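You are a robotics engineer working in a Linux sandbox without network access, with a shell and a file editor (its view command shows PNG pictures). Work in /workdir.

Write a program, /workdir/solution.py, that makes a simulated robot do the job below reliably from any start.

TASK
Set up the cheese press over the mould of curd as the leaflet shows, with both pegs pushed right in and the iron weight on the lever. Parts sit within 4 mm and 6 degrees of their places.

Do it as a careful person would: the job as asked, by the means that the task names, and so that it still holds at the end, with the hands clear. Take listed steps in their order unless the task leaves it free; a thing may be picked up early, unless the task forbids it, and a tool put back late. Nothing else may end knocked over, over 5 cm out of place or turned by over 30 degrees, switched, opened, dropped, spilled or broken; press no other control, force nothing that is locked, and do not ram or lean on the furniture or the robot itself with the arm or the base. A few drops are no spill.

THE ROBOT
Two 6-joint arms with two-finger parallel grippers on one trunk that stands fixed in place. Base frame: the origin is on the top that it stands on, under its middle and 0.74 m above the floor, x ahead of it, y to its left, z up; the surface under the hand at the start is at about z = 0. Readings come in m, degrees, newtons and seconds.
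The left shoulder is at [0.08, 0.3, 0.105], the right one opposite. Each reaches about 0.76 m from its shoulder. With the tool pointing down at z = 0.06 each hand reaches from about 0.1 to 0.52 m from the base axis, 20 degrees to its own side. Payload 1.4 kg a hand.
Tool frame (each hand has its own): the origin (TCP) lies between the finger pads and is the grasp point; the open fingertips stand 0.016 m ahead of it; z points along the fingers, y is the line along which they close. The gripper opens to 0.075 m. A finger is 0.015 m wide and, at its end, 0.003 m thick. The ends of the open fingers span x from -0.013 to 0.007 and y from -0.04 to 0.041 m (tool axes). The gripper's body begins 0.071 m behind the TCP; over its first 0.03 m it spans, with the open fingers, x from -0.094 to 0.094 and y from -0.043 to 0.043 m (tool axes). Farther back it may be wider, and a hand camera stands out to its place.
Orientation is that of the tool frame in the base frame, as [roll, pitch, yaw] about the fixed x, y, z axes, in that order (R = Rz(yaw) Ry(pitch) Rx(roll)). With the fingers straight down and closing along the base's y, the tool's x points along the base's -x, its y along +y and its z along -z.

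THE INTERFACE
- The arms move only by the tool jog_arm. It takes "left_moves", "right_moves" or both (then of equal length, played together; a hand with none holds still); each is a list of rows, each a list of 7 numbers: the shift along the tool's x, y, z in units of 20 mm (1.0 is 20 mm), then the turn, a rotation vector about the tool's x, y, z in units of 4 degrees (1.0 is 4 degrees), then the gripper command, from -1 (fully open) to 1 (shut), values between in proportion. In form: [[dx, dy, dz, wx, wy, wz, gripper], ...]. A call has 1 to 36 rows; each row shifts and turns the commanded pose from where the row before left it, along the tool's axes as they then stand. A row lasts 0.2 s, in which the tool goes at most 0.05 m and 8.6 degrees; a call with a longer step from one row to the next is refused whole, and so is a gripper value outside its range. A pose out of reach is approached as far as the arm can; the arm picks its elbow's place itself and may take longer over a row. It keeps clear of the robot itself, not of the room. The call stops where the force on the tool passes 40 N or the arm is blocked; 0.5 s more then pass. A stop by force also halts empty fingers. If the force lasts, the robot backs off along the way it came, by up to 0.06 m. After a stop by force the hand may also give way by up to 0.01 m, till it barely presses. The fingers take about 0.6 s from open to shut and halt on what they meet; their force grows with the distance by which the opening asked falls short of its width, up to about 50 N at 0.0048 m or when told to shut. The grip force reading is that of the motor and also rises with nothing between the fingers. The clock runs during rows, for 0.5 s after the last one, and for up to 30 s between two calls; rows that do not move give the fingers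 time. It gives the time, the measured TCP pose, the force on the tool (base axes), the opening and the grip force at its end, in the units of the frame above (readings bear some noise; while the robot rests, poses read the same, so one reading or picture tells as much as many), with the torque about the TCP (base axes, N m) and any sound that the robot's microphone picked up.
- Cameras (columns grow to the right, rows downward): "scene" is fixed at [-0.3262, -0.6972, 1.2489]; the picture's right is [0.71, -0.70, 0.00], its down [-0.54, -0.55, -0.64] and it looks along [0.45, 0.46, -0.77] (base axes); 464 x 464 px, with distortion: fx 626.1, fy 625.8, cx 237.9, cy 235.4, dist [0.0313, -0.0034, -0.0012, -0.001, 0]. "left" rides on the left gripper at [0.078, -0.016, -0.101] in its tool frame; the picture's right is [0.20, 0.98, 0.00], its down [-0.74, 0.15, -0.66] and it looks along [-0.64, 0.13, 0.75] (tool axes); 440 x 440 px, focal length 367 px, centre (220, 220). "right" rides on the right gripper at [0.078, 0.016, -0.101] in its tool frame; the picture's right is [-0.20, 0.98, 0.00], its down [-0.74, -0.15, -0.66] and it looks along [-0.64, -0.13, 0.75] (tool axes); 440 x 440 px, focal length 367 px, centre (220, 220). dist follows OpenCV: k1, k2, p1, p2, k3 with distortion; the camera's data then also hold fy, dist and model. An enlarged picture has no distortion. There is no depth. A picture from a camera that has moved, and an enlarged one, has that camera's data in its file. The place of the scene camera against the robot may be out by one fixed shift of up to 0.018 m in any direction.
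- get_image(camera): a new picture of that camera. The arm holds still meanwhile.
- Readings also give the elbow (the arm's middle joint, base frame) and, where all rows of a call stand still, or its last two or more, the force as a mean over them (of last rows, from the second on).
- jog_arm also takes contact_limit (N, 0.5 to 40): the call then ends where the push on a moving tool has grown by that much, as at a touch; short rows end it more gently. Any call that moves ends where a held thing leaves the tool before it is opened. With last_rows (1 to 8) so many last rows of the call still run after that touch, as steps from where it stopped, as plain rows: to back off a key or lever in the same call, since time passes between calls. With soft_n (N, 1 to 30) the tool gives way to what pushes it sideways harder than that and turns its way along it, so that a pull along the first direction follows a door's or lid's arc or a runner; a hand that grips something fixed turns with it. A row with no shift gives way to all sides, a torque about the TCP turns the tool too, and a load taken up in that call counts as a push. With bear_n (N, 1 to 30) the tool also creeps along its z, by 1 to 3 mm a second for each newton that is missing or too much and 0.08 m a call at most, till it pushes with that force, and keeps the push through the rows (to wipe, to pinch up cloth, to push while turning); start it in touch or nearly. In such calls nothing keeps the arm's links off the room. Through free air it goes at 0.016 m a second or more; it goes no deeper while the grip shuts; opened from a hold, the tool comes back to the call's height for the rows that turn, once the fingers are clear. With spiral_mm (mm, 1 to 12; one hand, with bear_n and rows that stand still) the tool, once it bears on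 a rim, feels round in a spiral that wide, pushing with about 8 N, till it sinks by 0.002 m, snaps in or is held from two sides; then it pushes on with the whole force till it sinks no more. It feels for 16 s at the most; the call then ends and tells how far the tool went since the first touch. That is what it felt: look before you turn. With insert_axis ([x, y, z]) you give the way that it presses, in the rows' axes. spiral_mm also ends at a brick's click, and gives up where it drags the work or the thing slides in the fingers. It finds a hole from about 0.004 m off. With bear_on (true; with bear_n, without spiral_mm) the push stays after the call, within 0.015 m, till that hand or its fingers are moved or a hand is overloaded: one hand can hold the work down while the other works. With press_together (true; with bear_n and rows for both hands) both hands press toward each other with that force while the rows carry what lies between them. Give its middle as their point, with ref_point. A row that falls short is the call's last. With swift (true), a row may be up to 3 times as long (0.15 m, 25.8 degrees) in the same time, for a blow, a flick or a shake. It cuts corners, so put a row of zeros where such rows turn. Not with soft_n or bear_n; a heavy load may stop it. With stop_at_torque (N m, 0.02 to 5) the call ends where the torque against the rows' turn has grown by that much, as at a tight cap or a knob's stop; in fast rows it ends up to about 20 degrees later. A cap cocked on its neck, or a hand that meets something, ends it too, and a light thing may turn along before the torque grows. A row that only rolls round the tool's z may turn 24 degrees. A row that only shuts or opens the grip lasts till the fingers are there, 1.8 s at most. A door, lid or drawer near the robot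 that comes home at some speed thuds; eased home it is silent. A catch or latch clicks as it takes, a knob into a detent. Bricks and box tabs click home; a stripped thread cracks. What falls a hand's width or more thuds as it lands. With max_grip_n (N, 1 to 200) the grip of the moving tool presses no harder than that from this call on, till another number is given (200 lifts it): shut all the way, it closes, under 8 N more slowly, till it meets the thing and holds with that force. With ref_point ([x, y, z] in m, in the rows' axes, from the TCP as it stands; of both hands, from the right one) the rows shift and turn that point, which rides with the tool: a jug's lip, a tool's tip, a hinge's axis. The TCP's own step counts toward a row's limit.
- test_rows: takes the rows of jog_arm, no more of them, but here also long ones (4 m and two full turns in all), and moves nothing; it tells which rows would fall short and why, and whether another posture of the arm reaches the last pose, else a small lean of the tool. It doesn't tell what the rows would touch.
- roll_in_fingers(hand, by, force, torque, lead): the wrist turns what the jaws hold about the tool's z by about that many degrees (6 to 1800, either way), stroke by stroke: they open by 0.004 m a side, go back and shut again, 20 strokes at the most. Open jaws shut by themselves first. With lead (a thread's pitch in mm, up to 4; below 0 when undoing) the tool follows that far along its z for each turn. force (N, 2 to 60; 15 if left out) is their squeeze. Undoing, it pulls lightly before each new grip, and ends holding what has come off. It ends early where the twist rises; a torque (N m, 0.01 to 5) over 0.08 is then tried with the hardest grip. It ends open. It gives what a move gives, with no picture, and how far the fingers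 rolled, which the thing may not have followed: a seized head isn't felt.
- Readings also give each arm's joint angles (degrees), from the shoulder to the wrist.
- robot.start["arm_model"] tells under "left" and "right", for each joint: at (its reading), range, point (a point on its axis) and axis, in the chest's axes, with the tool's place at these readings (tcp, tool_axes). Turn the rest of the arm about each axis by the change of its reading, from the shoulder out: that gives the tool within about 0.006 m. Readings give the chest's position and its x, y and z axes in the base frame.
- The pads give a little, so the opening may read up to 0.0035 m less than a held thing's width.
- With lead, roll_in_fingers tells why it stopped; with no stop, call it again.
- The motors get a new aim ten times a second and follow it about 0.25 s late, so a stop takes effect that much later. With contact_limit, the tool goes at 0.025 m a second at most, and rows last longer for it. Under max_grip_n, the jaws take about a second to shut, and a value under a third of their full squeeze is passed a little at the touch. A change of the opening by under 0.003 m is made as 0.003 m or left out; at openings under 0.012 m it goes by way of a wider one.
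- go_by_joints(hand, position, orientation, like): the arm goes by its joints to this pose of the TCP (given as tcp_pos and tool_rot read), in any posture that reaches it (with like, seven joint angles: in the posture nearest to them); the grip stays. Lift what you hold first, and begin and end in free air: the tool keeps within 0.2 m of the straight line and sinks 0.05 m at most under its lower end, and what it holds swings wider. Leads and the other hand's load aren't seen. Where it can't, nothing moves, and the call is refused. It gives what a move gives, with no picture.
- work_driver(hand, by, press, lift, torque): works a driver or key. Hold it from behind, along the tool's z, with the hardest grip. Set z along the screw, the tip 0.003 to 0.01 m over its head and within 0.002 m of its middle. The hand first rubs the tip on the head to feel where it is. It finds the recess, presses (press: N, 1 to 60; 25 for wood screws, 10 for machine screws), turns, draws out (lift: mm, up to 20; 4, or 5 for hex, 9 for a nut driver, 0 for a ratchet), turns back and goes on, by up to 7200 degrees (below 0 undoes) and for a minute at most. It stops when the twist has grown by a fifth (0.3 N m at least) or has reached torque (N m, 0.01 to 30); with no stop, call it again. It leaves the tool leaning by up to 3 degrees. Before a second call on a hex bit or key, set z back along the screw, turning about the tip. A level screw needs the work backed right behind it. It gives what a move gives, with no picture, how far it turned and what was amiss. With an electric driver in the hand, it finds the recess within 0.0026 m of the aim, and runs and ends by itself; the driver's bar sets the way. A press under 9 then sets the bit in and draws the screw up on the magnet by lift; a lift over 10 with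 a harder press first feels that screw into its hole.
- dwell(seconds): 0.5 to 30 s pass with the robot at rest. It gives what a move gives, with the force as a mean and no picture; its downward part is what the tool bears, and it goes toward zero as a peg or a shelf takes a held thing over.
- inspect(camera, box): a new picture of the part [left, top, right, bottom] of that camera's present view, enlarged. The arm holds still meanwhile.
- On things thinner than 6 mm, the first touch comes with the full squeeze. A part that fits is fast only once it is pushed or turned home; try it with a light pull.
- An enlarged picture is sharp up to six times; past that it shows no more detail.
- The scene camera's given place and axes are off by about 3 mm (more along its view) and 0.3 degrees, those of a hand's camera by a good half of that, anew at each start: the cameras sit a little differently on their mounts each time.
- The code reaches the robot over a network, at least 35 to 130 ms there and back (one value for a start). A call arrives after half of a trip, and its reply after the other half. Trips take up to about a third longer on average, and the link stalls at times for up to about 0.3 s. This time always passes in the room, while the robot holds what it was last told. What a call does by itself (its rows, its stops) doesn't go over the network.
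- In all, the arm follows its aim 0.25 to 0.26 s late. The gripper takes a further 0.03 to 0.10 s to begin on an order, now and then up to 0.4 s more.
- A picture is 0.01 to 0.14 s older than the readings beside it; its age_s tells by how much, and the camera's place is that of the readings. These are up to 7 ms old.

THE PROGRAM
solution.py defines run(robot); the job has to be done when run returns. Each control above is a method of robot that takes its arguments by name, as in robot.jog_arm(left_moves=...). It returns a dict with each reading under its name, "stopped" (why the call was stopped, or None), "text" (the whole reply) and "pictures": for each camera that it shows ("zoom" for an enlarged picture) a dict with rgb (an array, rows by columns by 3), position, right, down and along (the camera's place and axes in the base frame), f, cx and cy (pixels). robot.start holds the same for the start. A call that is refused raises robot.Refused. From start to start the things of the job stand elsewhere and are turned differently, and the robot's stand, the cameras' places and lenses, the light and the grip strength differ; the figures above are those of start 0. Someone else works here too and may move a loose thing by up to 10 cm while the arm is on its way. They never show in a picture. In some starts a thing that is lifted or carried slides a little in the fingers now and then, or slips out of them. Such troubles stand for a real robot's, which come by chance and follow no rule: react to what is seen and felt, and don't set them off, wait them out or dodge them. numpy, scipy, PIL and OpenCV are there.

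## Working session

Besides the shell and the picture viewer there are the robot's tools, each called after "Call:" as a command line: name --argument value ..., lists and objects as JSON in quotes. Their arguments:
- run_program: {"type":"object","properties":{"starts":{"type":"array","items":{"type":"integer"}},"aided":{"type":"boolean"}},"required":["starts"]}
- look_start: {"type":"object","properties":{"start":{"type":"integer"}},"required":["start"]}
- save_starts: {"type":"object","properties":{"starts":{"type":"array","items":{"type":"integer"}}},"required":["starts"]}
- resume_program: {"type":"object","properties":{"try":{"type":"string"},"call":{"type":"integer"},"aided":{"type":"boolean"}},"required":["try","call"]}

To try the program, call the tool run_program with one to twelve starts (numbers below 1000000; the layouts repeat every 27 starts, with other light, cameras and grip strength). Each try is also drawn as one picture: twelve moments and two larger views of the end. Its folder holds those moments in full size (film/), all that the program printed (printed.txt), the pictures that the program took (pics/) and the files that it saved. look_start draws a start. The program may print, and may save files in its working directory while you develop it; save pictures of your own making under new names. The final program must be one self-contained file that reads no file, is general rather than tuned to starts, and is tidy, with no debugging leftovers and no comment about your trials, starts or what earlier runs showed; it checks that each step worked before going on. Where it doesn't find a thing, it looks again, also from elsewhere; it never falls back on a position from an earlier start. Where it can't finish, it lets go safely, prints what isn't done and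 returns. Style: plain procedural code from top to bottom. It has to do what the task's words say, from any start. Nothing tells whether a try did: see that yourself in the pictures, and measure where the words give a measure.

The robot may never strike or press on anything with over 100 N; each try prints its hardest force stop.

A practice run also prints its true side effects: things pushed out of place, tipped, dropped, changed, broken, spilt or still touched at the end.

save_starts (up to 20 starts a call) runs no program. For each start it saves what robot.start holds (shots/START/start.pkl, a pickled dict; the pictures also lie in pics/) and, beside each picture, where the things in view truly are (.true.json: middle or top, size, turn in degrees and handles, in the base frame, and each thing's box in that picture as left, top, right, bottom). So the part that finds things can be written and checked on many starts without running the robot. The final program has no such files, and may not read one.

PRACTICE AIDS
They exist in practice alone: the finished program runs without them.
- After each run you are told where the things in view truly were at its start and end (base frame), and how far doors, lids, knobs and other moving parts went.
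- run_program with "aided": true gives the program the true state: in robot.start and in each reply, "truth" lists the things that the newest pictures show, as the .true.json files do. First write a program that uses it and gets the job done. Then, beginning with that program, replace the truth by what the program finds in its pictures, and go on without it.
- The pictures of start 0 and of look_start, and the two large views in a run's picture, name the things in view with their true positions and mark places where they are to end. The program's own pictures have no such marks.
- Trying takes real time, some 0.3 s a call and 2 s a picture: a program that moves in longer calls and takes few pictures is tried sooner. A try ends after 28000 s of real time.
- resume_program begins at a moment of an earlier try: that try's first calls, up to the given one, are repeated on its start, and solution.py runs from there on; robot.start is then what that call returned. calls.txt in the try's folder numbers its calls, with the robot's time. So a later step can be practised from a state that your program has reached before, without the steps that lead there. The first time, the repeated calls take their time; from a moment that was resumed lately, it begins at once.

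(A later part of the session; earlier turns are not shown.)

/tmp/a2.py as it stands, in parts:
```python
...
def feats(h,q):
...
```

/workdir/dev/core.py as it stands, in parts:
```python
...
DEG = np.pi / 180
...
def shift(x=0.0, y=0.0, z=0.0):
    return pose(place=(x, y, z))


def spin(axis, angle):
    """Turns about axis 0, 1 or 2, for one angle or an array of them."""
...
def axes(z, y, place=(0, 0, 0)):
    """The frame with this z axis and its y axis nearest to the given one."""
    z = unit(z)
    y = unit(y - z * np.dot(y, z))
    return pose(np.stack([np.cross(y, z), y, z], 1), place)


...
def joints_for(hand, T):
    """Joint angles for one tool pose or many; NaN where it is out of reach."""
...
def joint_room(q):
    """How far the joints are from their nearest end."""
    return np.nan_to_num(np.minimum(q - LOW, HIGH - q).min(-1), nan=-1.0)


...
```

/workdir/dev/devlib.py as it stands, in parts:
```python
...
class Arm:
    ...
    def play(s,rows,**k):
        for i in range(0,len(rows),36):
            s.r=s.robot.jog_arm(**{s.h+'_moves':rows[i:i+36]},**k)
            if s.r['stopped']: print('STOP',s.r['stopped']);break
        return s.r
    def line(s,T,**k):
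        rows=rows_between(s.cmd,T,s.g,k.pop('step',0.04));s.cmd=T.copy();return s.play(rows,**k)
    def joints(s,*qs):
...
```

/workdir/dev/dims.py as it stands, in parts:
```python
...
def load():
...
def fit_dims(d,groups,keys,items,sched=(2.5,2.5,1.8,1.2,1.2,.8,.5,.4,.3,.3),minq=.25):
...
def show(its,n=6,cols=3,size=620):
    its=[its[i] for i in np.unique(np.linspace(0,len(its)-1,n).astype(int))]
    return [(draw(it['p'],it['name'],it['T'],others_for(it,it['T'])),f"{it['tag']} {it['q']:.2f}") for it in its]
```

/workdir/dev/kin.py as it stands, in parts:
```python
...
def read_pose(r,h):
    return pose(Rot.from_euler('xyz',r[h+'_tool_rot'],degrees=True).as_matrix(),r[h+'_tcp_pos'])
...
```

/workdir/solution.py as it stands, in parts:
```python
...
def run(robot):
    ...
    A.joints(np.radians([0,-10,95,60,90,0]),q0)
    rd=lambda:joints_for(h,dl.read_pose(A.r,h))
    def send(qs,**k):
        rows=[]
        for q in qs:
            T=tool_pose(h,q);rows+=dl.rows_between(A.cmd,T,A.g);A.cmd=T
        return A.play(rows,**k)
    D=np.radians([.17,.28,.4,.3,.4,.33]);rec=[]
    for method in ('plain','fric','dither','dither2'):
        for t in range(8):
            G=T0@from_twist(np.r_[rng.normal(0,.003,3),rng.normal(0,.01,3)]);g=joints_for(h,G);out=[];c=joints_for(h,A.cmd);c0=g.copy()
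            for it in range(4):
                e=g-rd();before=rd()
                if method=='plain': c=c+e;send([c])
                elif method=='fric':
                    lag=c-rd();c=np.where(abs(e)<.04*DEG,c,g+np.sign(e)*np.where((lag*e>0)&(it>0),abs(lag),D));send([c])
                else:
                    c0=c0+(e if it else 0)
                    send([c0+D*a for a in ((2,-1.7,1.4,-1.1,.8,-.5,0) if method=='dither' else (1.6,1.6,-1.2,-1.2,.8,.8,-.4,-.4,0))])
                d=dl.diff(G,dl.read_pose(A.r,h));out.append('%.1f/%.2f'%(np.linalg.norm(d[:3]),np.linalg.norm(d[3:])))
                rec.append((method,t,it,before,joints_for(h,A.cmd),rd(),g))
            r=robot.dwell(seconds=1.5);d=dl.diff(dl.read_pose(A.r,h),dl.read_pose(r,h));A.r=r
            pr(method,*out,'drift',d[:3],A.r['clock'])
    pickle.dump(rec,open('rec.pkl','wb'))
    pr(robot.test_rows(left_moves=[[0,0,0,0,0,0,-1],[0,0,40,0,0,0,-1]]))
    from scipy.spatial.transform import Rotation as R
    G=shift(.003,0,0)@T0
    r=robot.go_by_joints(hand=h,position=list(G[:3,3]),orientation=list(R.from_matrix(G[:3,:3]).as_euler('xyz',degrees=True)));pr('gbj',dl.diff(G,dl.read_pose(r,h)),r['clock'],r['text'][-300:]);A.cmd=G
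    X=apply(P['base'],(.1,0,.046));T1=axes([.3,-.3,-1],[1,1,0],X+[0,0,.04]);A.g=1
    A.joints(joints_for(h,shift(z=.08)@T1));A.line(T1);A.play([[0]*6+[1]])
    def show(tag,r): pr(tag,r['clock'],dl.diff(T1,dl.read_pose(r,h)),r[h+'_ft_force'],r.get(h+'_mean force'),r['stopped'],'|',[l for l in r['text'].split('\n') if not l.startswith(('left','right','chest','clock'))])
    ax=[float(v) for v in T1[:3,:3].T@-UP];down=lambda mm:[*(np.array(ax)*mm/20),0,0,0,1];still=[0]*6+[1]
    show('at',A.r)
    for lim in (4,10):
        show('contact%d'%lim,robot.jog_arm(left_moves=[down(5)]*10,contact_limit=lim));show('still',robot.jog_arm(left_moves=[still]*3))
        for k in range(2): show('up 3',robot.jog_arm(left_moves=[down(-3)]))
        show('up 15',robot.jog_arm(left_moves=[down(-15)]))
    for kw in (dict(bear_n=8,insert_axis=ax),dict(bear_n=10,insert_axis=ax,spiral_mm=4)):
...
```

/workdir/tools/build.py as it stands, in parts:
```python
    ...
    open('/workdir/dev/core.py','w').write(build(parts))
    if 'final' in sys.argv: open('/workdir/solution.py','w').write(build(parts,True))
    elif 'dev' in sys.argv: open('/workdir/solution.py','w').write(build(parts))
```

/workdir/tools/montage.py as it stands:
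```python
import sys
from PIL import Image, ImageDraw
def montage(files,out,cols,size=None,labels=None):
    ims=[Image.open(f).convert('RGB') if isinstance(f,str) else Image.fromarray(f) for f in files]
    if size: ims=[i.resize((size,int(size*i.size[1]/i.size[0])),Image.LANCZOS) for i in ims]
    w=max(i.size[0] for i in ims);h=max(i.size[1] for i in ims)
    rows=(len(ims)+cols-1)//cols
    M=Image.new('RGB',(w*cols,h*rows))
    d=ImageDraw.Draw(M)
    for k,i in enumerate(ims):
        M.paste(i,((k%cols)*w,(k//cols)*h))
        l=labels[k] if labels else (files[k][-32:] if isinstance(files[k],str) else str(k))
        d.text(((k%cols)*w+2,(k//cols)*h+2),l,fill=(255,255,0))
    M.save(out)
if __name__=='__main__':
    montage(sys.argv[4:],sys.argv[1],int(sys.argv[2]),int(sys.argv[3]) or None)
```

```bash
cd /workdir; cat > /tmp/a4.py <<'E'
import pickle,numpy as np
np.set_printoptions(precision=2,suppress=True,linewidth=170)
R=pickle.load(open('runs/009_start18/rec.pkl','rb'))
pc=None
for m,t,it,b,c,a,g in R[:64]:
    if t in(0,1,2,3) : print(m,t,it,'dcmd',np.degrees(c-pc) if pc is not None else '', 'moved',np.degrees(a-b),'lag',np.degrees(c-a))
    pc=c
E
python3 /tmp/a4.py
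python3 - <<'E'
s=open('/workdir/solution.py').read()
s=s.replace("for method in ('plain','fric','dither','dither2'):","for method in ():").replace("pr(robot.test_rows(left_moves=[[0,0,0,0,0,0,-1],[0,0,40,0,0,0,-1]]))","")
s=s.replace("(.1,0,.046));T1=axes([.3,-.3,-1]","(-.06,0,.046));T1=axes([.4,-.4,-1]").replace("shift(z=.08)@T1","shift(z=.05)@T1")
open('/workdir/solution.py','w').write(s)
E
```

```text
plain 0 0 dcmd  moved [-0.03 -0.62  0.65 -1.46 -0.73 -0.53] lag [ 0.22 -0.51  0.57 -0.6  -0.4  -0.41]
plain 0 1 dcmd [ 0.17 -0.04  0.32  0.01  0.15  0.01] moved [ 0.04 -0.26  0.79 -0.41 -0.06  0.01] lag [ 0.35 -0.29  0.11 -0.17 -0.2  -0.41]
plain 0 2 dcmd [ 0.13  0.22 -0.47  0.43  0.2  -0.  ] moved [ 0.39  0.04 -0.09  0.11  0.21 -0.02] lag [ 0.09 -0.11 -0.28  0.14 -0.2  -0.4 ]
plain 0 3 dcmd [-0.26  0.18 -0.38  0.31 -0.    0.02] moved [-0.08  0.03 -0.02  0.   -0.05 -0.05] lag [-0.09  0.03 -0.64  0.45 -0.15 -0.33]
plain 1 0 dcmd [-0.67 -0.84  0.3   0.62  0.49 -0.09] moved [-0.19 -0.35 -0.02  0.62  0.44 -0.03] lag [-0.56 -0.37 -0.41  0.57 -0.08 -0.39]
plain 1 1 dcmd [-0.48 -0.48  0.32  0.    0.05 -0.06] moved [-0.68 -0.52  0.12 -0.    0.01 -0.06] lag [-0.36 -0.33 -0.2   0.57 -0.05 -0.38]
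plain 1 2 dcmd [0.2  0.04 0.21 0.01 0.03 0.01] moved [ 0.05 -0.1   0.05  0.06 -0.08 -0.18] lag [-0.21 -0.18 -0.05  0.52  0.07 -0.2 ]
plain 1 3 dcmd [ 0.15  0.15  0.15 -0.05  0.11  0.18] moved [ 0.08  0.04  0.03  0.04 -0.03  0.04] lag [-0.14 -0.08  0.08  0.43  0.21 -0.06]
plain 2 0 dcmd [ 1.    2.03 -3.49  1.61  0.5   1.  ] moved [ 0.68  1.31 -2.39  1.16  0.17  0.53] lag [ 0.25  0.63 -1.02  0.87  0.59  0.45]
plain 2 1 dcmd [ 0.32  0.72 -1.11  0.44  0.33  0.47] moved [ 0.32  0.98 -1.53  1.    0.4   0.16] lag [ 0.24  0.37 -0.6   0.31  0.52  0.75]
plain 2 2 dcmd [-0.01 -0.26  0.42 -0.55 -0.07  0.3 ] moved [ 0.13 -0.03  0.04 -0.13  0.16  0.88] lag [ 0.11  0.13 -0.22 -0.11  0.29  0.17]
plain 2 3 dcmd [-0.13 -0.23  0.38 -0.43 -0.23 -0.58] moved [-0.07  0.01  0.02 -0.01 -0.12 -0.12] lag [ 0.04 -0.1   0.14 -0.53  0.19 -0.29]
plain 3 0 dcmd [-1.8  -1.24  3.08 -1.84 -2.54 -2.1 ] moved [-1.32 -1.31  3.17 -2.03 -1.68 -1.88] lag [-0.45 -0.04  0.05 -0.34 -0.67 -0.5 ]
plain 3 1 dcmd [-0.48  0.07 -0.1   0.2  -0.86 -0.22] moved [-0.4   0.13 -0.15  0.   -0.51  0.  ] lag [-0.53 -0.1   0.1  -0.14 -1.02 -0.72]
plain 3 2 dcmd [-0.08 -0.06  0.05  0.2  -0.35 -0.22] moved [-0.31  0.02 -0.01  0.03 -0.87 -0.36] lag [-0.3  -0.17  0.16  0.02 -0.49 -0.57]
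plain 3 3 dcmd [ 0.23 -0.08  0.06  0.16  0.52  0.15] moved [ 0.08 -0.01 -0.01  0.17  0.31 -0.04] lag [-0.15 -0.25  0.23  0.02 -0.28 -0.39]
fric 0 0 dcmd [-0.53 -1.42  2.46 -2.24  0.03  1.24] moved [-0.25 -1.19  1.85 -1.39  0.14  0.57] lag [-0.18 -0.2   0.15 -0.32  0.35  0.47]
fric 0 1 dcmd [ 0.    0.56 -0.8   0.   -0.8   0.14] moved [ 0.01  0.05 -0.07  0.06 -0.16  0.43] lag [-0.19  0.32 -0.57 -0.38 -0.28  0.18]
fric 0 2 dcmd [-0.    0.   -0.17 -0.08  0.8  -0.8 ] moved [-0.    0.   -0.04  0.01  0.18 -0.21] lag [-0.19  0.31 -0.71 -0.46  0.33 -0.41]
fric 0 3 dcmd [ 0.    0.   -0.13 -0.08 -0.8  -0.08] moved [ 0.04  0.03 -0.18 -0.15 -0.06 -0.07] lag [-0.23  0.28 -0.66 -0.4  -0.41 -0.42]
fric 1 0 dcmd [ 0.    1.31 -1.86  1.11 -1.17  1.59] moved [-0.07  1.08 -1.82  0.5  -1.14  0.82] lag [-0.14  0.48 -0.63  0.17 -0.42  0.35]
fric 1 1 dcmd [ 0.35  0.2  -0.23 -0.6   0.    0.  ] moved [ 0.27  0.47 -0.4  -0.08  0.09  0.19] lag [-0.06  0.22 -0.47 -0.35 -0.51  0.16]
fric 1 2 dcmd [-0.23 -0.76  1.03 -0.05 -0.11 -0.66] moved [-0.28 -0.38  0.63 -0.51 -0.31 -0.23] lag [-0.   -0.16 -0.06  0.1  -0.31 -0.27]
fric 1 3 dcmd [ 0.23  0.56 -0.46  0.46  0.91  0.66] moved [ 0.28  0.05 -0.18  0.59  0.36  0.13] lag [-0.05  0.35 -0.35 -0.03  0.24  0.26]
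fric 2 0 dcmd [ 1.66  0.29  0.89 -0.51  1.97  0.85] moved [ 1.5   0.    0.48 -0.41  1.77  0.63] lag [ 0.12  0.62  0.08 -0.13  0.45  0.49]
fric 2 1 dcmd [-0.34  0.34 -0.8   0.6   0.05  0.16] moved [-0.05  0.51 -0.18  0.24  0.29  0.25] lag [-0.17  0.45 -0.54  0.23  0.2   0.4 ]
fric 2 2 dcmd [ 0.   -0.9  -0.14 -0.6  -0.85 -0.82] moved [-0.07  0.02 -0.26 -0.02 -0.35 -0.09] lag [-0.1  -0.47 -0.41 -0.35 -0.3  -0.33]
fric 2 3 dcmd [ 0.34 -0.19  0.94 -0.05  0.8  -0.  ] moved [ 0.05 -0.37  0.29 -0.37  0.34 -0.05] lag [ 0.19 -0.29  0.23 -0.03  0.17 -0.28]
fric 3 0 dcmd [-1.59 -1.28  1.69 -0.36 -0.   -1.39] moved [-0.9  -1.15  1.34  0.04  0.37 -1.09] lag [-0.46 -0.42  0.53 -0.4  -0.08 -0.56]
fric 3 1 dcmd [-0.29 -0.14  0.13 -0.1  -0.41 -0.23] moved [-0.35 -0.02  0.13  0.01 -0.09 -0.12] lag [-0.41 -0.53  0.54 -0.51 -0.4  -0.67]
fric 3 2 dcmd [ 0.63 -0.11  0.   -0.11 -0.32 -0.11] moved [ 0.02 -0.25  0.28 -0.15 -0.64 -0.39] lag [ 0.2  -0.4   0.26 -0.47 -0.08 -0.39]
fric 3 3 dcmd [-0.    0.81 -0.93  0.81  0.8   1.  ] moved [ 0.13  0.04 -0.07  0.06  0.52  0.3 ] lag [ 0.07  0.38 -0.6   0.28  0.2   0.31]
```

Call:
run_program --starts '[18]' --aided true

```text
start 18: the program ran to its end; ended at 56 s after 32 calls; force stops 0; side effects: none; picture: runs/010_start18/film.png
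truly, at the start (base frame, m): cheese press base middle [0.372, -0.057, 0.027], turned -92.0 degrees; whey dish middle [0.162, -0.013, 0.009], turned -31.0 degrees; cheese mould middle [0.321, 0.2, 0.036], turned -39.0 degrees; round follower middle [0.175, 0.22, 0.019], turned -4.0 degrees; drilled post middle [0.634, -0.323, 0.119], turned 4.0 degrees; plain post middle [0.656, -0.228, 0.119], turned -65.0 degrees; guide rail middle [0.249, -0.554, 0.008], turned -168.0 degrees; square ram middle [0.458, -0.45, 0.047], turned -90.0 degrees; press lever middle [0.488, -0.05, 0.038], turned -90.0 degrees; iron weight middle [0.331, 0.419, 0.017], turned -176.0 degrees; long peg middle [0.332, -0.3, 0.03], turned -90.0 degrees; leaflet middle [0.664, 0.238, 0.133], turned -88.0 degrees
truly, at the end (base frame, m): cheese press base middle [0.372, -0.057, 0.027], turned -92.0 degrees; whey dish middle [0.162, -0.013, 0.009], turned -31.0 degrees; cheese mould middle [0.321, 0.2, 0.036], turned -39.0 degrees; round follower middle [0.175, 0.22, 0.019], turned -4.0 degrees; drilled post middle [0.634, -0.323, 0.119], turned 4.0 degrees; plain post middle [0.656, -0.228, 0.119], turned -65.0 degrees; guide rail middle [0.249, -0.554, 0.008], turned -168.0 degrees; square ram middle [0.458, -0.45, 0.047], turned -90.0 degrees; press lever middle [0.488, -0.05, 0.038], turned -90.0 degrees; iron weight middle [0.331, 0.419, 0.017], turned -176.0 degrees; long peg middle [0.332, -0.3, 0.03], turned -90.0 degrees; leaflet middle [0.664, 0.238, 0.133], turned -88.0 degrees
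```

```bash
cd /workdir; tail -n +3 runs/010_start18/log.txt | grep -v '^right\|^chest' | cut -c1-400
```

```text
at 9.4 [ 0.21  0.14  6.9  -0.63 -0.51 -0.25] [0.2, 0.0, 0.4] [0.67, -0.08, 0.58] None | []
contact4 11.7 [  0.51  -0.66 -25.5   -0.56  -0.44  -0.15] [-1.1, 1.3, -0.8] None stopped in row 8 (left hand): the force on the tool changed by as much as was asked; the commanded pose now lies on the row's line, as far along as the tool got | ["stopped in row 8 (left hand): the force on the tool changed by as much as was asked; the commanded pose now lies on the row's line, as far along as the to
still 12.9 [  0.61  -0.76 -25.4   -0.56  -0.44  -0.15] [-0.6, 1.6, -0.6] [-1.01, 1.03, -0.63] None | []
up 3 13.7 [ -0.49   0.34 -25.3   -0.34  -0.09  -0.2 ] [-1.0, 1.1, -1.3] None None | []
up 3 14.5 [ -1.09   1.44 -24.    -0.05   0.19  -0.2 ] [-1.5, 1.1, -0.9] None None | []
up 15 15.3 [ -1.29   1.44 -13.2    0.37   0.62  -0.2 ] [0.3, -0.4, -0.8] None None | []
contact10 17.6 [  0.01  -0.56 -25.5   -0.56  -0.44  -0.25] [-0.9, 1.2, 0.2] None stopped in row 9 (left hand): the force on the tool changed by as much as was asked; the commanded pose now lies on the row's line, as far along as the tool got | ["stopped in row 9 (left hand): the force on the tool changed by as much as was asked; the commanded pose now lies on the row's line, as far along as the to
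still 18.8 [  0.41   0.34 -25.4   -0.55  -0.3   -0.2 ] [-1.7, 0.4, -1.0] [-1.3, 1.3, -0.55] None | []
up 3 19.6 [ -0.49   1.14 -24.    -0.27  -0.02  -0.2 ] [-1.4, 1.7, -1.1] None None | []
up 3 20.4 [ -0.99   1.34 -22.7   -0.05   0.19  -0.2 ] [-1.3, 1.3, -1.0] None None | []
up 15 21.2 [ -1.99   1.94 -13.8    0.51   0.76  -0.2 ] [-2.0, 0.7, -1.2] None None | []
bear 23.8 [  1.41  -1.06 -25.9   -0.84  -0.72  -0.15] [0.8, 0.8, 3.5] [0.3, -0.19, 2.0] None | []
still 25.0 [  1.31  -1.06 -25.9   -0.84  -0.72  -0.15] [-0.6, 0.4, 6.4] [-0.6, 0.39, 5.16] None | []
up 3 25.8 [  1.41  -1.06 -25.7   -0.84  -0.72  -0.15] [-0.7, 0.1, 5.0] None None | []
up 3 26.6 [  1.41  -1.06 -25.6   -0.84  -0.72  -0.15] [-0.4, 0.0, 3.0] None None | []
up 10 27.4 [ -1.99   1.44 -25.1   -0.05   0.19  -0.2 ] [0.5, -0.3, -0.7] None None | []
bear 45.2 [  2.11  -0.16 -29.2   -7.55  -7.3   -1.05] [0.0, -0.3, 9.3] [-0.93, 0.66, 7.99] None | ['the left tool went since the first touch: [0.0004, 0.0, -0.0008]']
still 46.4 [  2.11  -0.16 -29.2   -7.55  -7.3   -1.05] [-1.0, -0.4, 9.0] [0.01, -0.62, 9.17] None | []
up 3 47.2 [  1.91  -0.36 -29.1   -7.58  -7.27  -0.71] [0.3, -0.7, 6.6] None None | []
up 3 48.0 [  2.01  -0.06 -29.1   -7.51  -7.2   -0.71] [0.3, -1.5, 4.7] None None | []
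up 10 48.8 [ -1.09   2.74 -28.5   -6.5   -6.09  -0.77] [1.8, -0.6, 3.9] None None | []
plain down 50.2 [ -0.69   3.14 -29.    -6.72  -6.43  -0.61] [-0.5, 1.5, 13.5] None None | []
down 3 51.4 [ -1.39   2.84 -29.2   -6.87  -6.57  -0.71] [-1.9, 1.6, 12.9] [-2.21, 2.32, 13.3] None | []
down 3 52.6 [ -1.19   3.14 -29.4   -6.94  -6.64  -0.61] [-3.4, 2.8, 14.8] [-3.04, 2.52, 14.66] None | []
down 3 53.8 [ -1.09   3.24 -29.5   -7.08  -6.78  -0.61] [-2.9, 3.8, 15.4] [-3.87, 2.86, 15.51] None | []
down 3 55.0 [ -1.29   3.14 -29.7   -7.29  -7.    -0.61] [-5.0, 5.1, 16.8] [-4.83, 3.99, 16.98] None | []
up 56.4 [-27.59  28.54 -10.3    0.34   1.07  -0.59] [1.4, -1.1, -0.9] None None | []
```

```bash
cd /workdir; cat > solution.py <<'E'
import sys
sys.path.insert(0,'/workdir/dev')
from truth import *
import devlib as dl, pickle, time
def run(robot):
    h='right';A=dl.Arm(robot,h);rec=[]
    A.line(shift(z=.03)@A.cmd);A.g=1
    def note(tag): A.play([[0]*6+[1]]*4);rec.append((tag,joints_for(h,A.cmd),{k:v for k,v in A.r.items() if k.startswith(h)}))
    for X,z,y in (((.22,-.3,.016),(0,0,-1),(0,1,0)),((.25,-.36,.014),(.6,0,-1),(0,1,0)),((.2,-.36,.014),(0,.55,-1),(1,0,0)),((.2,-.36,.014),(.3,-.5,-1),(0,1,0))):
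        T=axes(z,y,X);q=joints_for(h,T)
        if joint_room(q)<.1: T=T@spin(2,np.pi);q=joints_for(h,T)
        if joint_room(q)<.1 or joint_room(joints_for(h,shift(z=.08)@T))<0.02: print('skip');continue
        A.joints(joints_for(h,shift(z=.08)@T));A.line(shift(z=.02)@T);note('free')
        for d in (0,.008,.016,.024,.032): A.line(shift(z=-d)@T,step=.005);note('press')
        for s in (1,-1): A.line(shift(z=-.03)@T@spin(2,s*.1));note('twist')
        A.line(shift(z=.08)@T,step=.01)
    pickle.dump(rec,open('rec.pkl','wb'))
E
echo
```

```text
(no output)
```

Call:
run_program --starts '[18]'

```text
start 18: the program ran to its end; ended at 99 s after 73 calls; force stops 0; side effects: none; picture: runs/011_start18/film.png
truly, at the start (base frame, m): cheese press base middle [0.372, -0.057, 0.027], turned -92.0 degrees; whey dish middle [0.162, -0.013, 0.009], turned -31.0 degrees; cheese mould middle [0.321, 0.2, 0.036], turned -39.0 degrees; round follower middle [0.175, 0.22, 0.019], turned -4.0 degrees; drilled post middle [0.634, -0.323, 0.119], turned 4.0 degrees; plain post middle [0.656, -0.228, 0.119], turned -65.0 degrees; guide rail middle [0.249, -0.554, 0.008], turned -168.0 degrees; square ram middle [0.458, -0.45, 0.047], turned -90.0 degrees; press lever middle [0.488, -0.05, 0.038], turned -90.0 degrees; iron weight middle [0.331, 0.419, 0.017], turned -176.0 degrees; long peg middle [0.332, -0.3, 0.03], turned -90.0 degrees; leaflet middle [0.664, 0.238, 0.133], turned -88.0 degrees
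truly, at the end (base frame, m): cheese press base middle [0.372, -0.057, 0.027], turned -92.0 degrees; whey dish middle [0.162, -0.013, 0.009], turned -31.0 degrees; cheese mould middle [0.321, 0.2, 0.036], turned -39.0 degrees; round follower middle [0.175, 0.22, 0.019], turned -4.0 degrees; drilled post middle [0.634, -0.323, 0.119], turned 4.0 degrees; plain post middle [0.656, -0.228, 0.119], turned -65.0 degrees; guide rail middle [0.249, -0.554, 0.008], turned -168.0 degrees; square ram middle [0.458, -0.45, 0.047], turned -90.0 degrees; press lever middle [0.488, -0.05, 0.038], turned -90.0 degrees; iron weight middle [0.331, 0.419, 0.017], turned -176.0 degrees; long peg middle [0.332, -0.3, 0.03], turned -90.0 degrees; short peg middle [0.311, -0.36, 0.031], turned -90.0 degrees; leaflet middle [0.664, 0.238, 0.133], turned -88.0 degrees
```

```bash
cd /workdir; cat > /tmp/a5.py <<'E'
import sys;sys.path.insert(0,'/workdir/dev')
from dims import *
exec(open('/tmp/a2.py').read().split('for use in')[0].split("res=pickle")[1].split('\n',1)[1])
R=pickle.load(open('runs/011_start18/rec.pkl','rb'));h='right';X=[];Y=[]
for tag,c,r in R:
    T=dl.read_pose(r,h);q=joints_for(h,T);J=feats(h,q)[0]['off'][0]/DEG
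    W=np.r_[T[:3,:3].T@r[h+'_mean force'],T[:3,:3].T@r[h+'_moment']];t=J.T@W
    print(tag,np.degrees(q-c),t,r[h+'_mean force'],r[h+'_tcp_pos']);X.append(q-c);Y.append(t)
X=np.array(X);Y=np.array(Y);print((X*Y).sum(0)/(X*X).sum(0))
E
python3 /tmp/a5.py
```

```text
free [-0.01 -0.34  0.2  -0.46 -0.2   0.19] [ 0.07 -0.08 -0.14  0.05 -0.06  0.01] [0.09, 0.38, 0.78] [0.2212, -0.2993, 0.0358]
press [-0.01 -2.27 -3.15  4.93 -0.2   0.19] [ 0.03 -0.1  -0.15  0.   -0.07  0.06] [0.06, 0.41, 0.62] [0.2211, -0.2993, 0.0357]
press [-0.01 -3.25 -4.37  7.12 -0.2   0.19] [ 0.04 -0.12 -0.21 -0.01 -0.09  0.04] [0.16, 0.36, 0.79] [0.221, -0.2993, 0.0356]
press [-0.04 -4.32 -5.53  9.35 -0.2   0.16] [ 0.06 -0.1  -0.16  0.03 -0.06  0.02] [0.06, 0.35, 0.78] [0.2209, -0.2994, 0.0355]
press [-0.06 -5.47 -6.7  11.67 -0.2   0.14] [ 0.09 -0.1  -0.12  0.03 -0.05 -0.04] [-0.05, 0.26, 0.65] [0.2209, -0.2995, 0.0356]
press [-0.06 -6.62 -7.82 14.04 -0.2   0.14] [ 0.02 -0.1  -0.14  0.02 -0.03  0.04] [-0.02, 0.32, 0.68] [0.2208, -0.2995, 0.0355]
twist [ 0.07 -6.34 -7.43 13.46 -0.18 -0.56] [ 0.06 -0.01 -0.11 -0.09 -0.03 -0.01] [0.38, 0.23, -0.09] [0.2201, -0.2997, 0.0352]
twist [-1.6  -6.25 -7.53 13.48 -0.2   4.03] [-0.03 -0.    0.03  0.04  0.02  0.  ] [-0.16, -0.14, 0.1] [0.2203, -0.3008, 0.0353]
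free [  0.1   -3.34 -12.97  15.62   2.69   4.42] [-0.02 -0.15 -0.43 -0.25  0.   -0.01] [0.73, -0.28, 0.77] [0.2452, -0.3626, 0.0966]
press [  0.12  -5.21 -16.96  21.57   2.72   4.42] [ 0.05 -0.15 -0.43 -0.2  -0.02 -0.01] [0.71, 0.09, 0.91] [0.2451, -0.3626, 0.0965]
press [  0.12  -6.23 -18.44  24.07   2.72   4.42] [ 0.03 -0.14 -0.46 -0.26 -0.01 -0.03] [0.86, -0.17, 0.82] [0.2451, -0.3626, 0.0963]
press [  0.11  -7.44 -19.88  26.73   2.72   4.4 ] [ 0.03 -0.13 -0.41 -0.22 -0.07  0.01] [0.72, -0.15, 0.81] [0.245, -0.3626, 0.0962]
press [  0.11  -8.86 -21.23  29.49   2.72   4.41] [-0.06 -0.14 -0.46 -0.22  0.05  0.  ] [0.66, -0.39, 0.98] [0.2448, -0.3625, 0.0959]
press [  0.11 -10.4  -22.6   32.41   2.72   4.41] [-0.01 -0.14 -0.39 -0.19 -0.01 -0.02] [0.48, -0.32, 0.81] [0.2448, -0.3625, 0.0958]
twist [  1.46 -11.04 -21.78  31.7    3.19   0.1 ] [ 0.11 -0.1  -0.31 -0.19 -0.05 -0.04] [0.76, 0.2, 0.49] [0.2444, -0.3621, 0.0961]
twist [  1.4  -10.74 -21.83  31.41   3.12   0.57] [-0.11 -0.06 -0.24 -0.12  0.07 -0.02] [0.24, -0.68, 0.49] [0.2448, -0.3622, 0.0959]
free [ 18.23 -20.96 -18.39   9.29   5.73 -24.69] [-0.03 -0.08 -0.05  0.06  0.08 -0.05] [-0.41, -0.16, 0.4] [0.2381, -0.3699, 0.1445]
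press [ 18.87 -21.6  -18.53  10.05   5.79 -24.04] [-0.06 -0.08 -0.06  0.07  0.07 -0.02] [-0.38, -0.21, 0.52] [0.2488, -0.374, 0.1279]
press [ 18.92 -21.77 -18.58  10.26   5.8  -23.99] [-0.01 -0.08 -0.11  0.01  0.03 -0.06] [-0.13, -0.24, 0.47] [0.2532, -0.3766, 0.1208]
press [ 19.18 -22.12 -18.66  10.72   5.71 -23.72] [-0.02 -0.12 -0.11  0.04 -0.   -0.02] [-0.26, -0.12, 0.6] [0.2574, -0.3777, 0.1145]
press [ 19.26 -22.6  -18.63  11.05   5.74 -23.64] [-0.04 -0.09 -0.1   0.08 -0.   -0.02] [-0.26, -0.25, 0.74] [0.2612, -0.3798, 0.108]
press [ 19.49 -22.92 -18.68  11.45   5.76 -23.31] [-0.06 -0.11 -0.19 -0.04  0.04 -0.05] [-0.03, -0.47, 0.6] [0.2655, -0.3813, 0.1013]
twist [ 19.63 -22.15 -18.98  10.74   5.31 -23.83] [ 0.09 -0.11 -0.19 -0.07 -0.04 -0.02] [0.37, 0.14, 0.45] [0.2667, -0.3811, 0.1016]
twist [ 19.6  -22.93 -17.81  10.84   6.06 -22.62] [-0.06  0.02  0.02  0.02  0.02  0.03] [-0.08, -0.11, -0.01] [0.2648, -0.3799, 0.1001]
free [  8.76 -44.11   4.93  -7.76   2.67 -50.72] [ 0.04 -0.1  -0.23 -0.1   0.    0.01] [-0.24, 0.42, 0.51] [0.2379, -0.3694, 0.1442]
press [  4.25 -45.86   5.62  -8.04  -1.24 -53.04] [ 0.09 -0.11 -0.18  0.01 -0.04  0.03] [-1.04, 0.93, 0.5] [0.2481, -0.3725, 0.1275]
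press [  1.99 -46.18   5.85  -8.41  -3.17 -54.12] [ 0.11 -0.11 -0.23 -0.03 -0.05 -0.01] [-0.74, 0.88, 0.66] [0.2528, -0.3748, 0.121]
press [  0.72 -46.74   6.06  -8.31  -4.39 -54.79] [ 0.11 -0.11 -0.24 -0.04 -0.05  0.02] [-0.7, 0.95, 0.68] [0.2568, -0.3758, 0.1144]
press [ -1.08 -46.81   6.14  -8.55  -5.97 -55.57] [ 0.1  -0.12 -0.24 -0.04 -0.03  0.02] [-0.75, 0.92, 0.67] [0.2614, -0.3779, 0.1082]
press [ -2.05 -46.6    6.26  -9.05  -6.94 -56.08] [ 0.01 -0.09 -0.22 -0.    0.04  0.01] [-0.8, 0.53, 0.74] [0.2667, -0.3788, 0.1021]
twist [ -2.37 -45.18   6.5   -9.68  -8.42 -56.24] [ 0.19  0.11  0.23  0.06 -0.18  0.03] [0.42, 0.64, -0.65] [0.2654, -0.379, 0.0979]
twist [ -2.44 -47.58   6.79  -9.46  -6.33 -56.78] [-0.25 -0.18 -0.39 -0.15  0.2  -0.02] [-0.16, -1.09, 0.92] [0.2671, -0.379, 0.1051]
[-0.05  0.15  0.63 -0.27  0.18 -0.  ]
```

```bash
cd /workdir; cat runs/011_start18/printed.txt | head; python3 - <<'E'
import sys;sys.path.insert(0,'/workdir/dev')
from dims import *
R=pickle.load(open('runs/011_start18/rec.pkl','rb'))
for i in (0,1,8,16): print(np.degrees(R[i][1]),R[i][2])
E
ls runs/011_start18/film; python3 tools/montage.py v/a.png 3 400 $(ls runs/011_start18/film/* | head -6)
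```

```text
[  0.   -11.5  135.53  55.97  90.     0.  ] {'right_tcp_pos': [0.2212, -0.2993, 0.0358], 'right_tool_rot': [179.8, 0.6, 179.8], 'right_ft_force': [0.8, 1.0, 0.9], 'right_mean force': [0.09, 0.38, 0.78], 'right_moment': [0.0, 0.04, 0.01], 'right_grip_width': 0.0, 'right_grip_force': 44.9, 'right_joint angles': [0.0, -11.8, 0.0, 135.7, 55.5, 89.8, 0.2], 'right_elbow': [0.0259, -0.3, 0.3628], "right joints allow a turn about the tool's z of": [130.0, 0.0]}
[  0.    -9.47 138.86  50.61  90.     0.  ] {'right_tcp_pos': [0.2211, -0.2993, 0.0357], 'right_tool_rot': [179.8, 0.5, 179.8], 'right_ft_force': [0.0, -0.2, 0.7], 'right_mean force': [0.06, 0.41, 0.62], 'right_moment': [0.0, -0.01, -0.04], 'right_grip_width': 0.0, 'right_grip_force': 44.2, 'right_joint angles': [0.0, -11.8, 0.0, 135.7, 55.5, 89.8, 0.2], 'right_elbow': [0.0259, -0.3, 0.3628], "right joints allow a turn about the tool's z of": [130.0, 0.0]}
[-22.88 -33.66 151.35  33.37  78.46 -19.89] {'right_tcp_pos': [0.2452, -0.3626, 0.0966], 'right_tool_rot': [-179.8, 30.8, 175.1], 'right_ft_force': [1.1, -0.5, 0.6], 'right_mean force': [0.73, -0.28, 0.77], 'right_moment': [-0.01, 0.0, -0.01], 'right_grip_width': 0.0, 'right_grip_force': 44.7, 'right_joint angles': [-22.8, -36.9, 0.0, 138.4, 49.0, 81.2, -15.5], 'right_elbow': [-0.068, -0.2461, 0.316], "right joints allow a turn about the tool's z of": [0.0, -110.0]}
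[-51.92   5.95 131.84  65.62  72.71  34.47] {'right_tcp_pos': [0.2381, -0.3699, 0.1445], 'right_tool_rot': [167.5, 4.6, 136.7], 'right_ft_force': [0.1, 0.6, 0.7], 'right_mean force': [-0.41, -0.16, 0.4], 'right_moment': [-0.04, 0.02, 0.03], 'right_grip_width': 0.0, 'right_grip_force': 44.3, 'right_joint angles': [-33.6, -15.0, 0.0, 113.4, 74.9, 78.5, 9.9], 'right_elbow': [0.02, -0.273, 0.3601], "right joints allow a turn about the tool's z of": [110.0, -140.0]}
00_0s.png
01_12s.png
02_17s.png
03_29s.png
04_35s.png
05_46s.png
06_53s.png
07_65s.png
08_71s.png
09_82s.png
10_89s.png
11_99s.png
```

View /workdir/v/a.png

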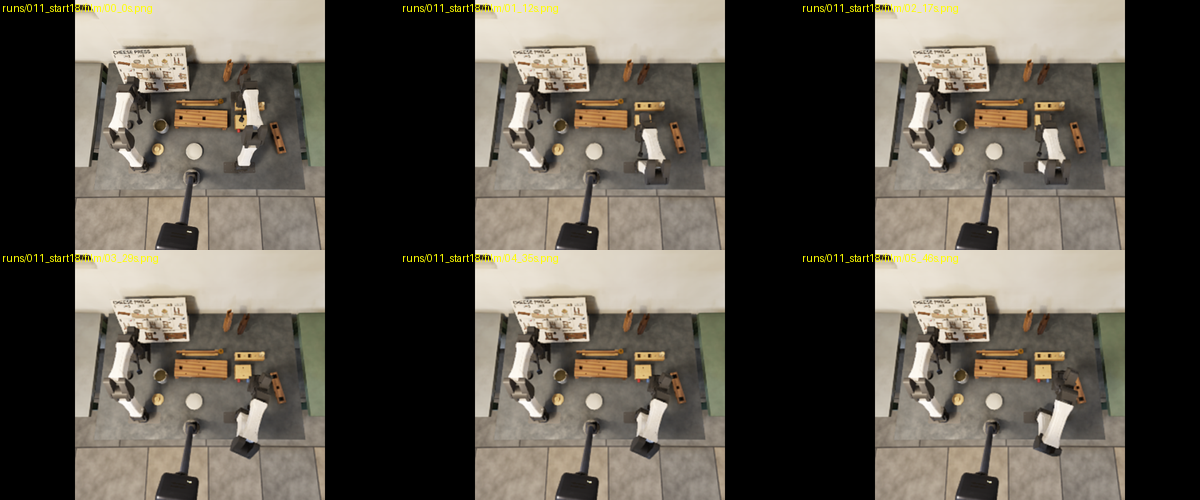

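```bash
cd /workdir; python3 - <<'E'
s=open('/workdir/solution.py').read()
import re
s=s.replace("(((.22,-.3,.016),(0,0,-1),(0,1,0)),((.25,-.36,.014),(.6,0,-1),(0,1,0)),((.2,-.36,.014),(0,.55,-1),(1,0,0)),((.2,-.36,.014),(.3,-.5,-1),(0,1,0)))",
 "(((.372,-.15,.062),(0,0,-1),(0,1,0)),((.372,-.15,.06),(.6,.3,-1),(0,1,0)),((.372,-.15,.06),(0,.7,-1),(1,0,0)),((.372,-.15,.06),(.6,-.2,-1),(0,1,0)))").replace("z=.08","z=.06")
open('/workdir/solution.py','w').write(s)
E
```

```text
(no output)
```

Call:
run_program --starts '[18]' --aided true

```text
start 18: the program ran to its end; ended at 102 s after 73 calls; force stops 0; side effects: none; picture: runs/012_start18/film.png
truly, at the start (base frame, m): cheese press base middle [0.372, -0.057, 0.027], turned -92.0 degrees; whey dish middle [0.162, -0.013, 0.009], turned -31.0 degrees; cheese mould middle [0.321, 0.2, 0.036], turned -39.0 degrees; round follower middle [0.175, 0.22, 0.019], turned -4.0 degrees; drilled post middle [0.634, -0.323, 0.119], turned 4.0 degrees; plain post middle [0.656, -0.228, 0.119], turned -65.0 degrees; guide rail middle [0.249, -0.554, 0.008], turned -168.0 degrees; square ram middle [0.458, -0.45, 0.047], turned -90.0 degrees; press lever middle [0.488, -0.05, 0.038], turned -90.0 degrees; iron weight middle [0.331, 0.419, 0.017], turned -176.0 degrees; long peg middle [0.332, -0.3, 0.03], turned -90.0 degrees; leaflet middle [0.664, 0.238, 0.133], turned -88.0 degrees
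truly, at the end (base frame, m): cheese press base middle [0.372, -0.057, 0.027], turned -92.0 degrees; whey dish middle [0.162, -0.013, 0.009], turned -31.0 degrees; cheese mould middle [0.321, 0.2, 0.036], turned -39.0 degrees; round follower middle [0.175, 0.22, 0.019], turned -4.0 degrees; drilled post middle [0.634, -0.323, 0.119], turned 4.0 degrees; plain post middle [0.656, -0.228, 0.119], turned -65.0 degrees; guide rail middle [0.249, -0.554, 0.008], turned -168.0 degrees; square ram middle [0.458, -0.45, 0.047], turned -90.0 degrees; press lever middle [0.488, -0.05, 0.038], turned -90.0 degrees; iron weight middle [0.331, 0.419, 0.017], turned -176.0 degrees; long peg middle [0.332, -0.3, 0.03], turned -90.0 degrees; short peg middle [0.311, -0.36, 0.031], turned -90.0 degrees; leaflet middle [0.664, 0.238, 0.133], turned -88.0 degrees
```

```bash
cd /workdir; sed -i 's/011_start18/012_start18/' /tmp/a5.py; python3 /tmp/a5.py
```

```text
free [ 0.15  0.08  1.   -1.16 -0.18 -0.25] [-0.02 -0.17 -0.43 -0.26 -0.02 -0.01] [1.29, 0.45, 0.53] [0.3716, -0.1488, 0.0771]
press [ 0.17 -0.44  0.52 -0.69 -0.18 -0.23] [-0.1  -1.06 -1.   -0.15 -0.05  0.03] [1.31, 0.35, 3.23] [0.372, -0.1485, 0.0622]
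press [ 0.12 -1.19 -0.22  0.35 -0.21 -0.18] [-0.04 -2.52 -2.03 -0.02 -0.12  0.04] [1.49, 0.62, 7.78] [0.372, -0.1487, 0.0619]
press [ 0.13 -2.07 -0.75  1.22 -0.2  -0.18] [-0.15 -3.77 -2.93  0.04 -0.17  0.05] [1.84, 0.48, 11.62] [0.3719, -0.1487, 0.0614]
press [ 0.16 -3.01 -1.24  2.12 -0.19 -0.15] [-0.15 -4.89 -3.59  0.23 -0.21  0.02] [1.49, 0.24, 15.12] [0.3717, -0.1486, 0.0611]
press [ 0.13 -3.79 -1.94  3.24 -0.26 -0.19] [-0.38 -6.05 -4.24  0.5  -0.13  0.  ] [1.24, -0.57, 18.91] [0.3717, -0.1486, 0.0608]
twist [-0.08 -3.65 -1.66  2.84 -0.64 -0.72] [-0.38 -5.57 -3.84  0.49 -0.18 -0.04] [0.85, -0.89, 17.35] [0.3718, -0.1491, 0.0608]
twist [-0.27 -3.84 -1.36  2.61 -1.15  0.55] [-0.34 -5.   -2.87  0.95 -0.13 -0.07] [-1.21, -1.75, 15.7] [0.3713, -0.148, 0.0608]
free [ 0.31 -0.4   0.89 -1.14  0.32  0.29] [-0.   -0.29 -0.3  -0.08 -0.    0.02] [-0.07, 0.02, 0.92] [0.3717, -0.1489, 0.0789]
press [ 0.15 -0.42  0.21 -0.79  0.2   0.18] [ 0.11 -1.03 -0.89 -0.15 -0.09  0.01] [-0.75, -0.03, 3.39] [0.3739, -0.1487, 0.0625]
press [ 0.17 -1.2  -0.42 -0.53  0.03  0.22] [-0.06 -2.06 -1.62 -0.19 -0.08  0.08] [-1.79, -0.89, 6.8] [0.3765, -0.147, 0.0623]
press [ 0.04 -1.95 -0.85 -0.83 -0.25  0.15] [-0.06 -3.21 -2.32 -0.27 -0.15  0.05] [-3.43, -1.8, 10.22] [0.3805, -0.1454, 0.0619]
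press [ 0.03 -2.61 -1.16 -1.51 -0.55  0.2 ] [-0.13 -3.79 -2.6  -0.3  -0.15  0.08] [-4.44, -2.4, 11.93] [0.3849, -0.1427, 0.0611]
press [-0.08 -3.19 -1.51 -2.43 -0.93  0.12] [-0.22 -4.44 -3.03 -0.45 -0.17  0.11] [-5.14, -2.99, 13.67] [0.3905, -0.14, 0.0607]
twist [ 0.12 -2.87 -1.26 -3.16 -0.47 -0.27] [-0.3  -4.31 -3.09 -0.54 -0.16  0.07] [-4.35, -3.0, 13.31] [0.3915, -0.1403, 0.0607]
twist [-0.36 -3.03 -0.68 -4.08 -1.7   1.02] [-0.12 -3.99 -2.4  -0.21 -0.19  0.06] [-5.73, -3.13, 12.32] [0.3912, -0.1382, 0.0605]
free [ 0.19 -0.4   0.82 -1.2   0.63 -0.31] [-0.04 -0.21 -0.2  -0.04 -0.05 -0.02] [0.09, -0.12, 0.64] [0.3714, -0.1502, 0.0774]
press [ 0.07 -0.69  0.21 -0.56  0.04 -0.33] [-0.26 -0.75 -0.61 -0.02 -0.2   0.03] [0.15, -0.74, 2.57] [0.3728, -0.1496, 0.0628]
press [-0.2  -1.2   0.04 -0.19 -1.65 -0.32] [-0.39 -1.58 -0.99  0.12 -0.55 -0.01] [-0.83, -1.62, 5.48] [0.3733, -0.1479, 0.062]
press [-0.33 -1.71 -0.18 -0.03 -3.24 -0.26] [-0.59 -2.19 -1.28  0.22 -0.73 -0.03] [-1.44, -2.65, 7.67] [0.3745, -0.1456, 0.0613]
press [-0.63 -2.11 -0.53  0.4  -4.84 -0.29] [-0.88 -2.94 -1.72  0.28 -1.04 -0.03] [-1.85, -3.82, 10.32] [0.376, -0.1444, 0.0606]
press [-0.77 -2.52 -0.89  0.7  -6.44 -0.31] [-1.03 -3.67 -2.16  0.27 -1.39 -0.03] [-2.21, -4.4, 12.7] [0.3776, -0.1424, 0.06]
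twist [-0.91 -1.64 -0.99  0.01 -7.25 -1.28] [-1.39 -3.5  -2.32  0.01 -1.22 -0.03] [-1.18, -4.99, 11.77] [0.3787, -0.1416, 0.06]
twist [-0.75 -2.21 -0.32  0.04 -7.05  0.84] [-0.5  -3.21 -1.46  0.53 -1.17  0.05] [-3.42, -2.79, 11.39] [0.3769, -0.1413, 0.0599]
free [-0.13 -0.71  1.09 -1.35 -0.25  0.44] [-0.07 -0.24 -0.2  -0.01  0.    0.01] [0.02, -0.18, 0.8] [0.3723, -0.1496, 0.0793]
press [ 0.04 -0.78  0.31 -0.25 -0.06  0.51] [ 0.26 -1.83 -1.56 -0.17  0.1  -0.01] [-0.8, 0.49, 5.87] [0.3718, -0.1493, 0.0629]
press [ 0.12 -1.56 -0.45  0.9   0.43 -0.02] [ 0.61 -3.34 -2.54 -0.06  0.17 -0.07] [-2.75, 0.65, 10.89] [0.3723, -0.1504, 0.0626]
press [ 0.54 -2.55 -0.83  1.69  1.29 -0.19] [ 0.76 -4.41 -2.94  0.21  0.3  -0.11] [-5.09, 0.03, 14.42] [0.3723, -0.1504, 0.0621]
press [ 0.76 -3.5  -1.32  2.59  1.65 -0.39] [ 1.15 -5.55 -3.5   0.44  0.31 -0.18] [-7.44, 0.07, 18.41] [0.3724, -0.1501, 0.0614]
press [ 0.92 -4.54 -1.75  3.48  2.07 -0.4 ] [ 1.28 -6.76 -4.08  0.66  0.46 -0.2 ] [-9.72, -0.4, 22.52] [0.3728, -0.1501, 0.0609]
twist [ 1.32 -4.18 -1.56  2.94  2.71 -1.74] [ 1.49 -6.52 -4.    0.56  0.35 -0.21] [-9.71, 0.14, 21.69] [0.3729, -0.1502, 0.0609]
twist [ 0.91 -4.52 -1.06  2.06  2.23 -0.47] [ 1.32 -6.31 -3.4   0.85  0.49 -0.18] [-10.6, -0.72, 20.82] [0.3744, -0.1495, 0.061]
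[ 69.64  86.59 122.79   9.65  10.82   4.9 ]
```

```bash
cd /workdir
cat > /tmp/b1.py <<'E'
import sys;sys.path.insert(0,'/workdir/dev')
from dims import *
st,out=pickle.load(open(f'/workdir/runs/008_start22/survey.pkl','rb'))
n,h,r,q,p,z=[o for o in out if o[5]][0];print({k:v for k,v in p.items() if k!='rgb'});print({k:v for k,v in z.items() if k!='rgb'})
items=load()
for oz in (44,52,58):
    d,its=fit_dims({**D,'oz':oz},['mould'],['oz','oI','oH'],items)
ims=show(its,3)
ims+=[(o[5]['rgb'],o[0]) for o in out if o[0] in('follower','ram','rack','peg block')][::2][:6]
montage([i[0] for i in ims],'v/a.png',3,500,[i[1] for i in ims])
E
python3 /tmp/b1.py
```

```text
{'position': array([0.28, 0.47, 0.23]), 'right': array([0.95, 0.3 , 0.02]), 'down': array([ 0.25, -0.83,  0.5 ]), 'along': array([ 0.16, -0.48, -0.86]), 'f': 367.3, 'cx': 220.0, 'cy': 220.0, 'age_s': 0.043}
{'position': array([0.28, 0.47, 0.23]), 'right': array([0.95, 0.3 , 0.02]), 'down': array([ 0.25, -0.83,  0.5 ]), 'along': array([ 0.16, -0.48, -0.86]), 'f': 472.6, 'cx': 207.1, 'cy': 283.0, 'age_s': 0.046}
['mould'] 6 q 0.57 oz=48.01(0.17) oI=75.47(0.12) oH=71.77(0.13)
['mould'] 6 q 0.57 oz=47.99(0.17) oI=75.48(0.12) oH=71.74(0.11)
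['mould'] 6 q 0.48 oz=54.29(0.23) oI=75.02(0.12) oH=71.75(0.11)
```

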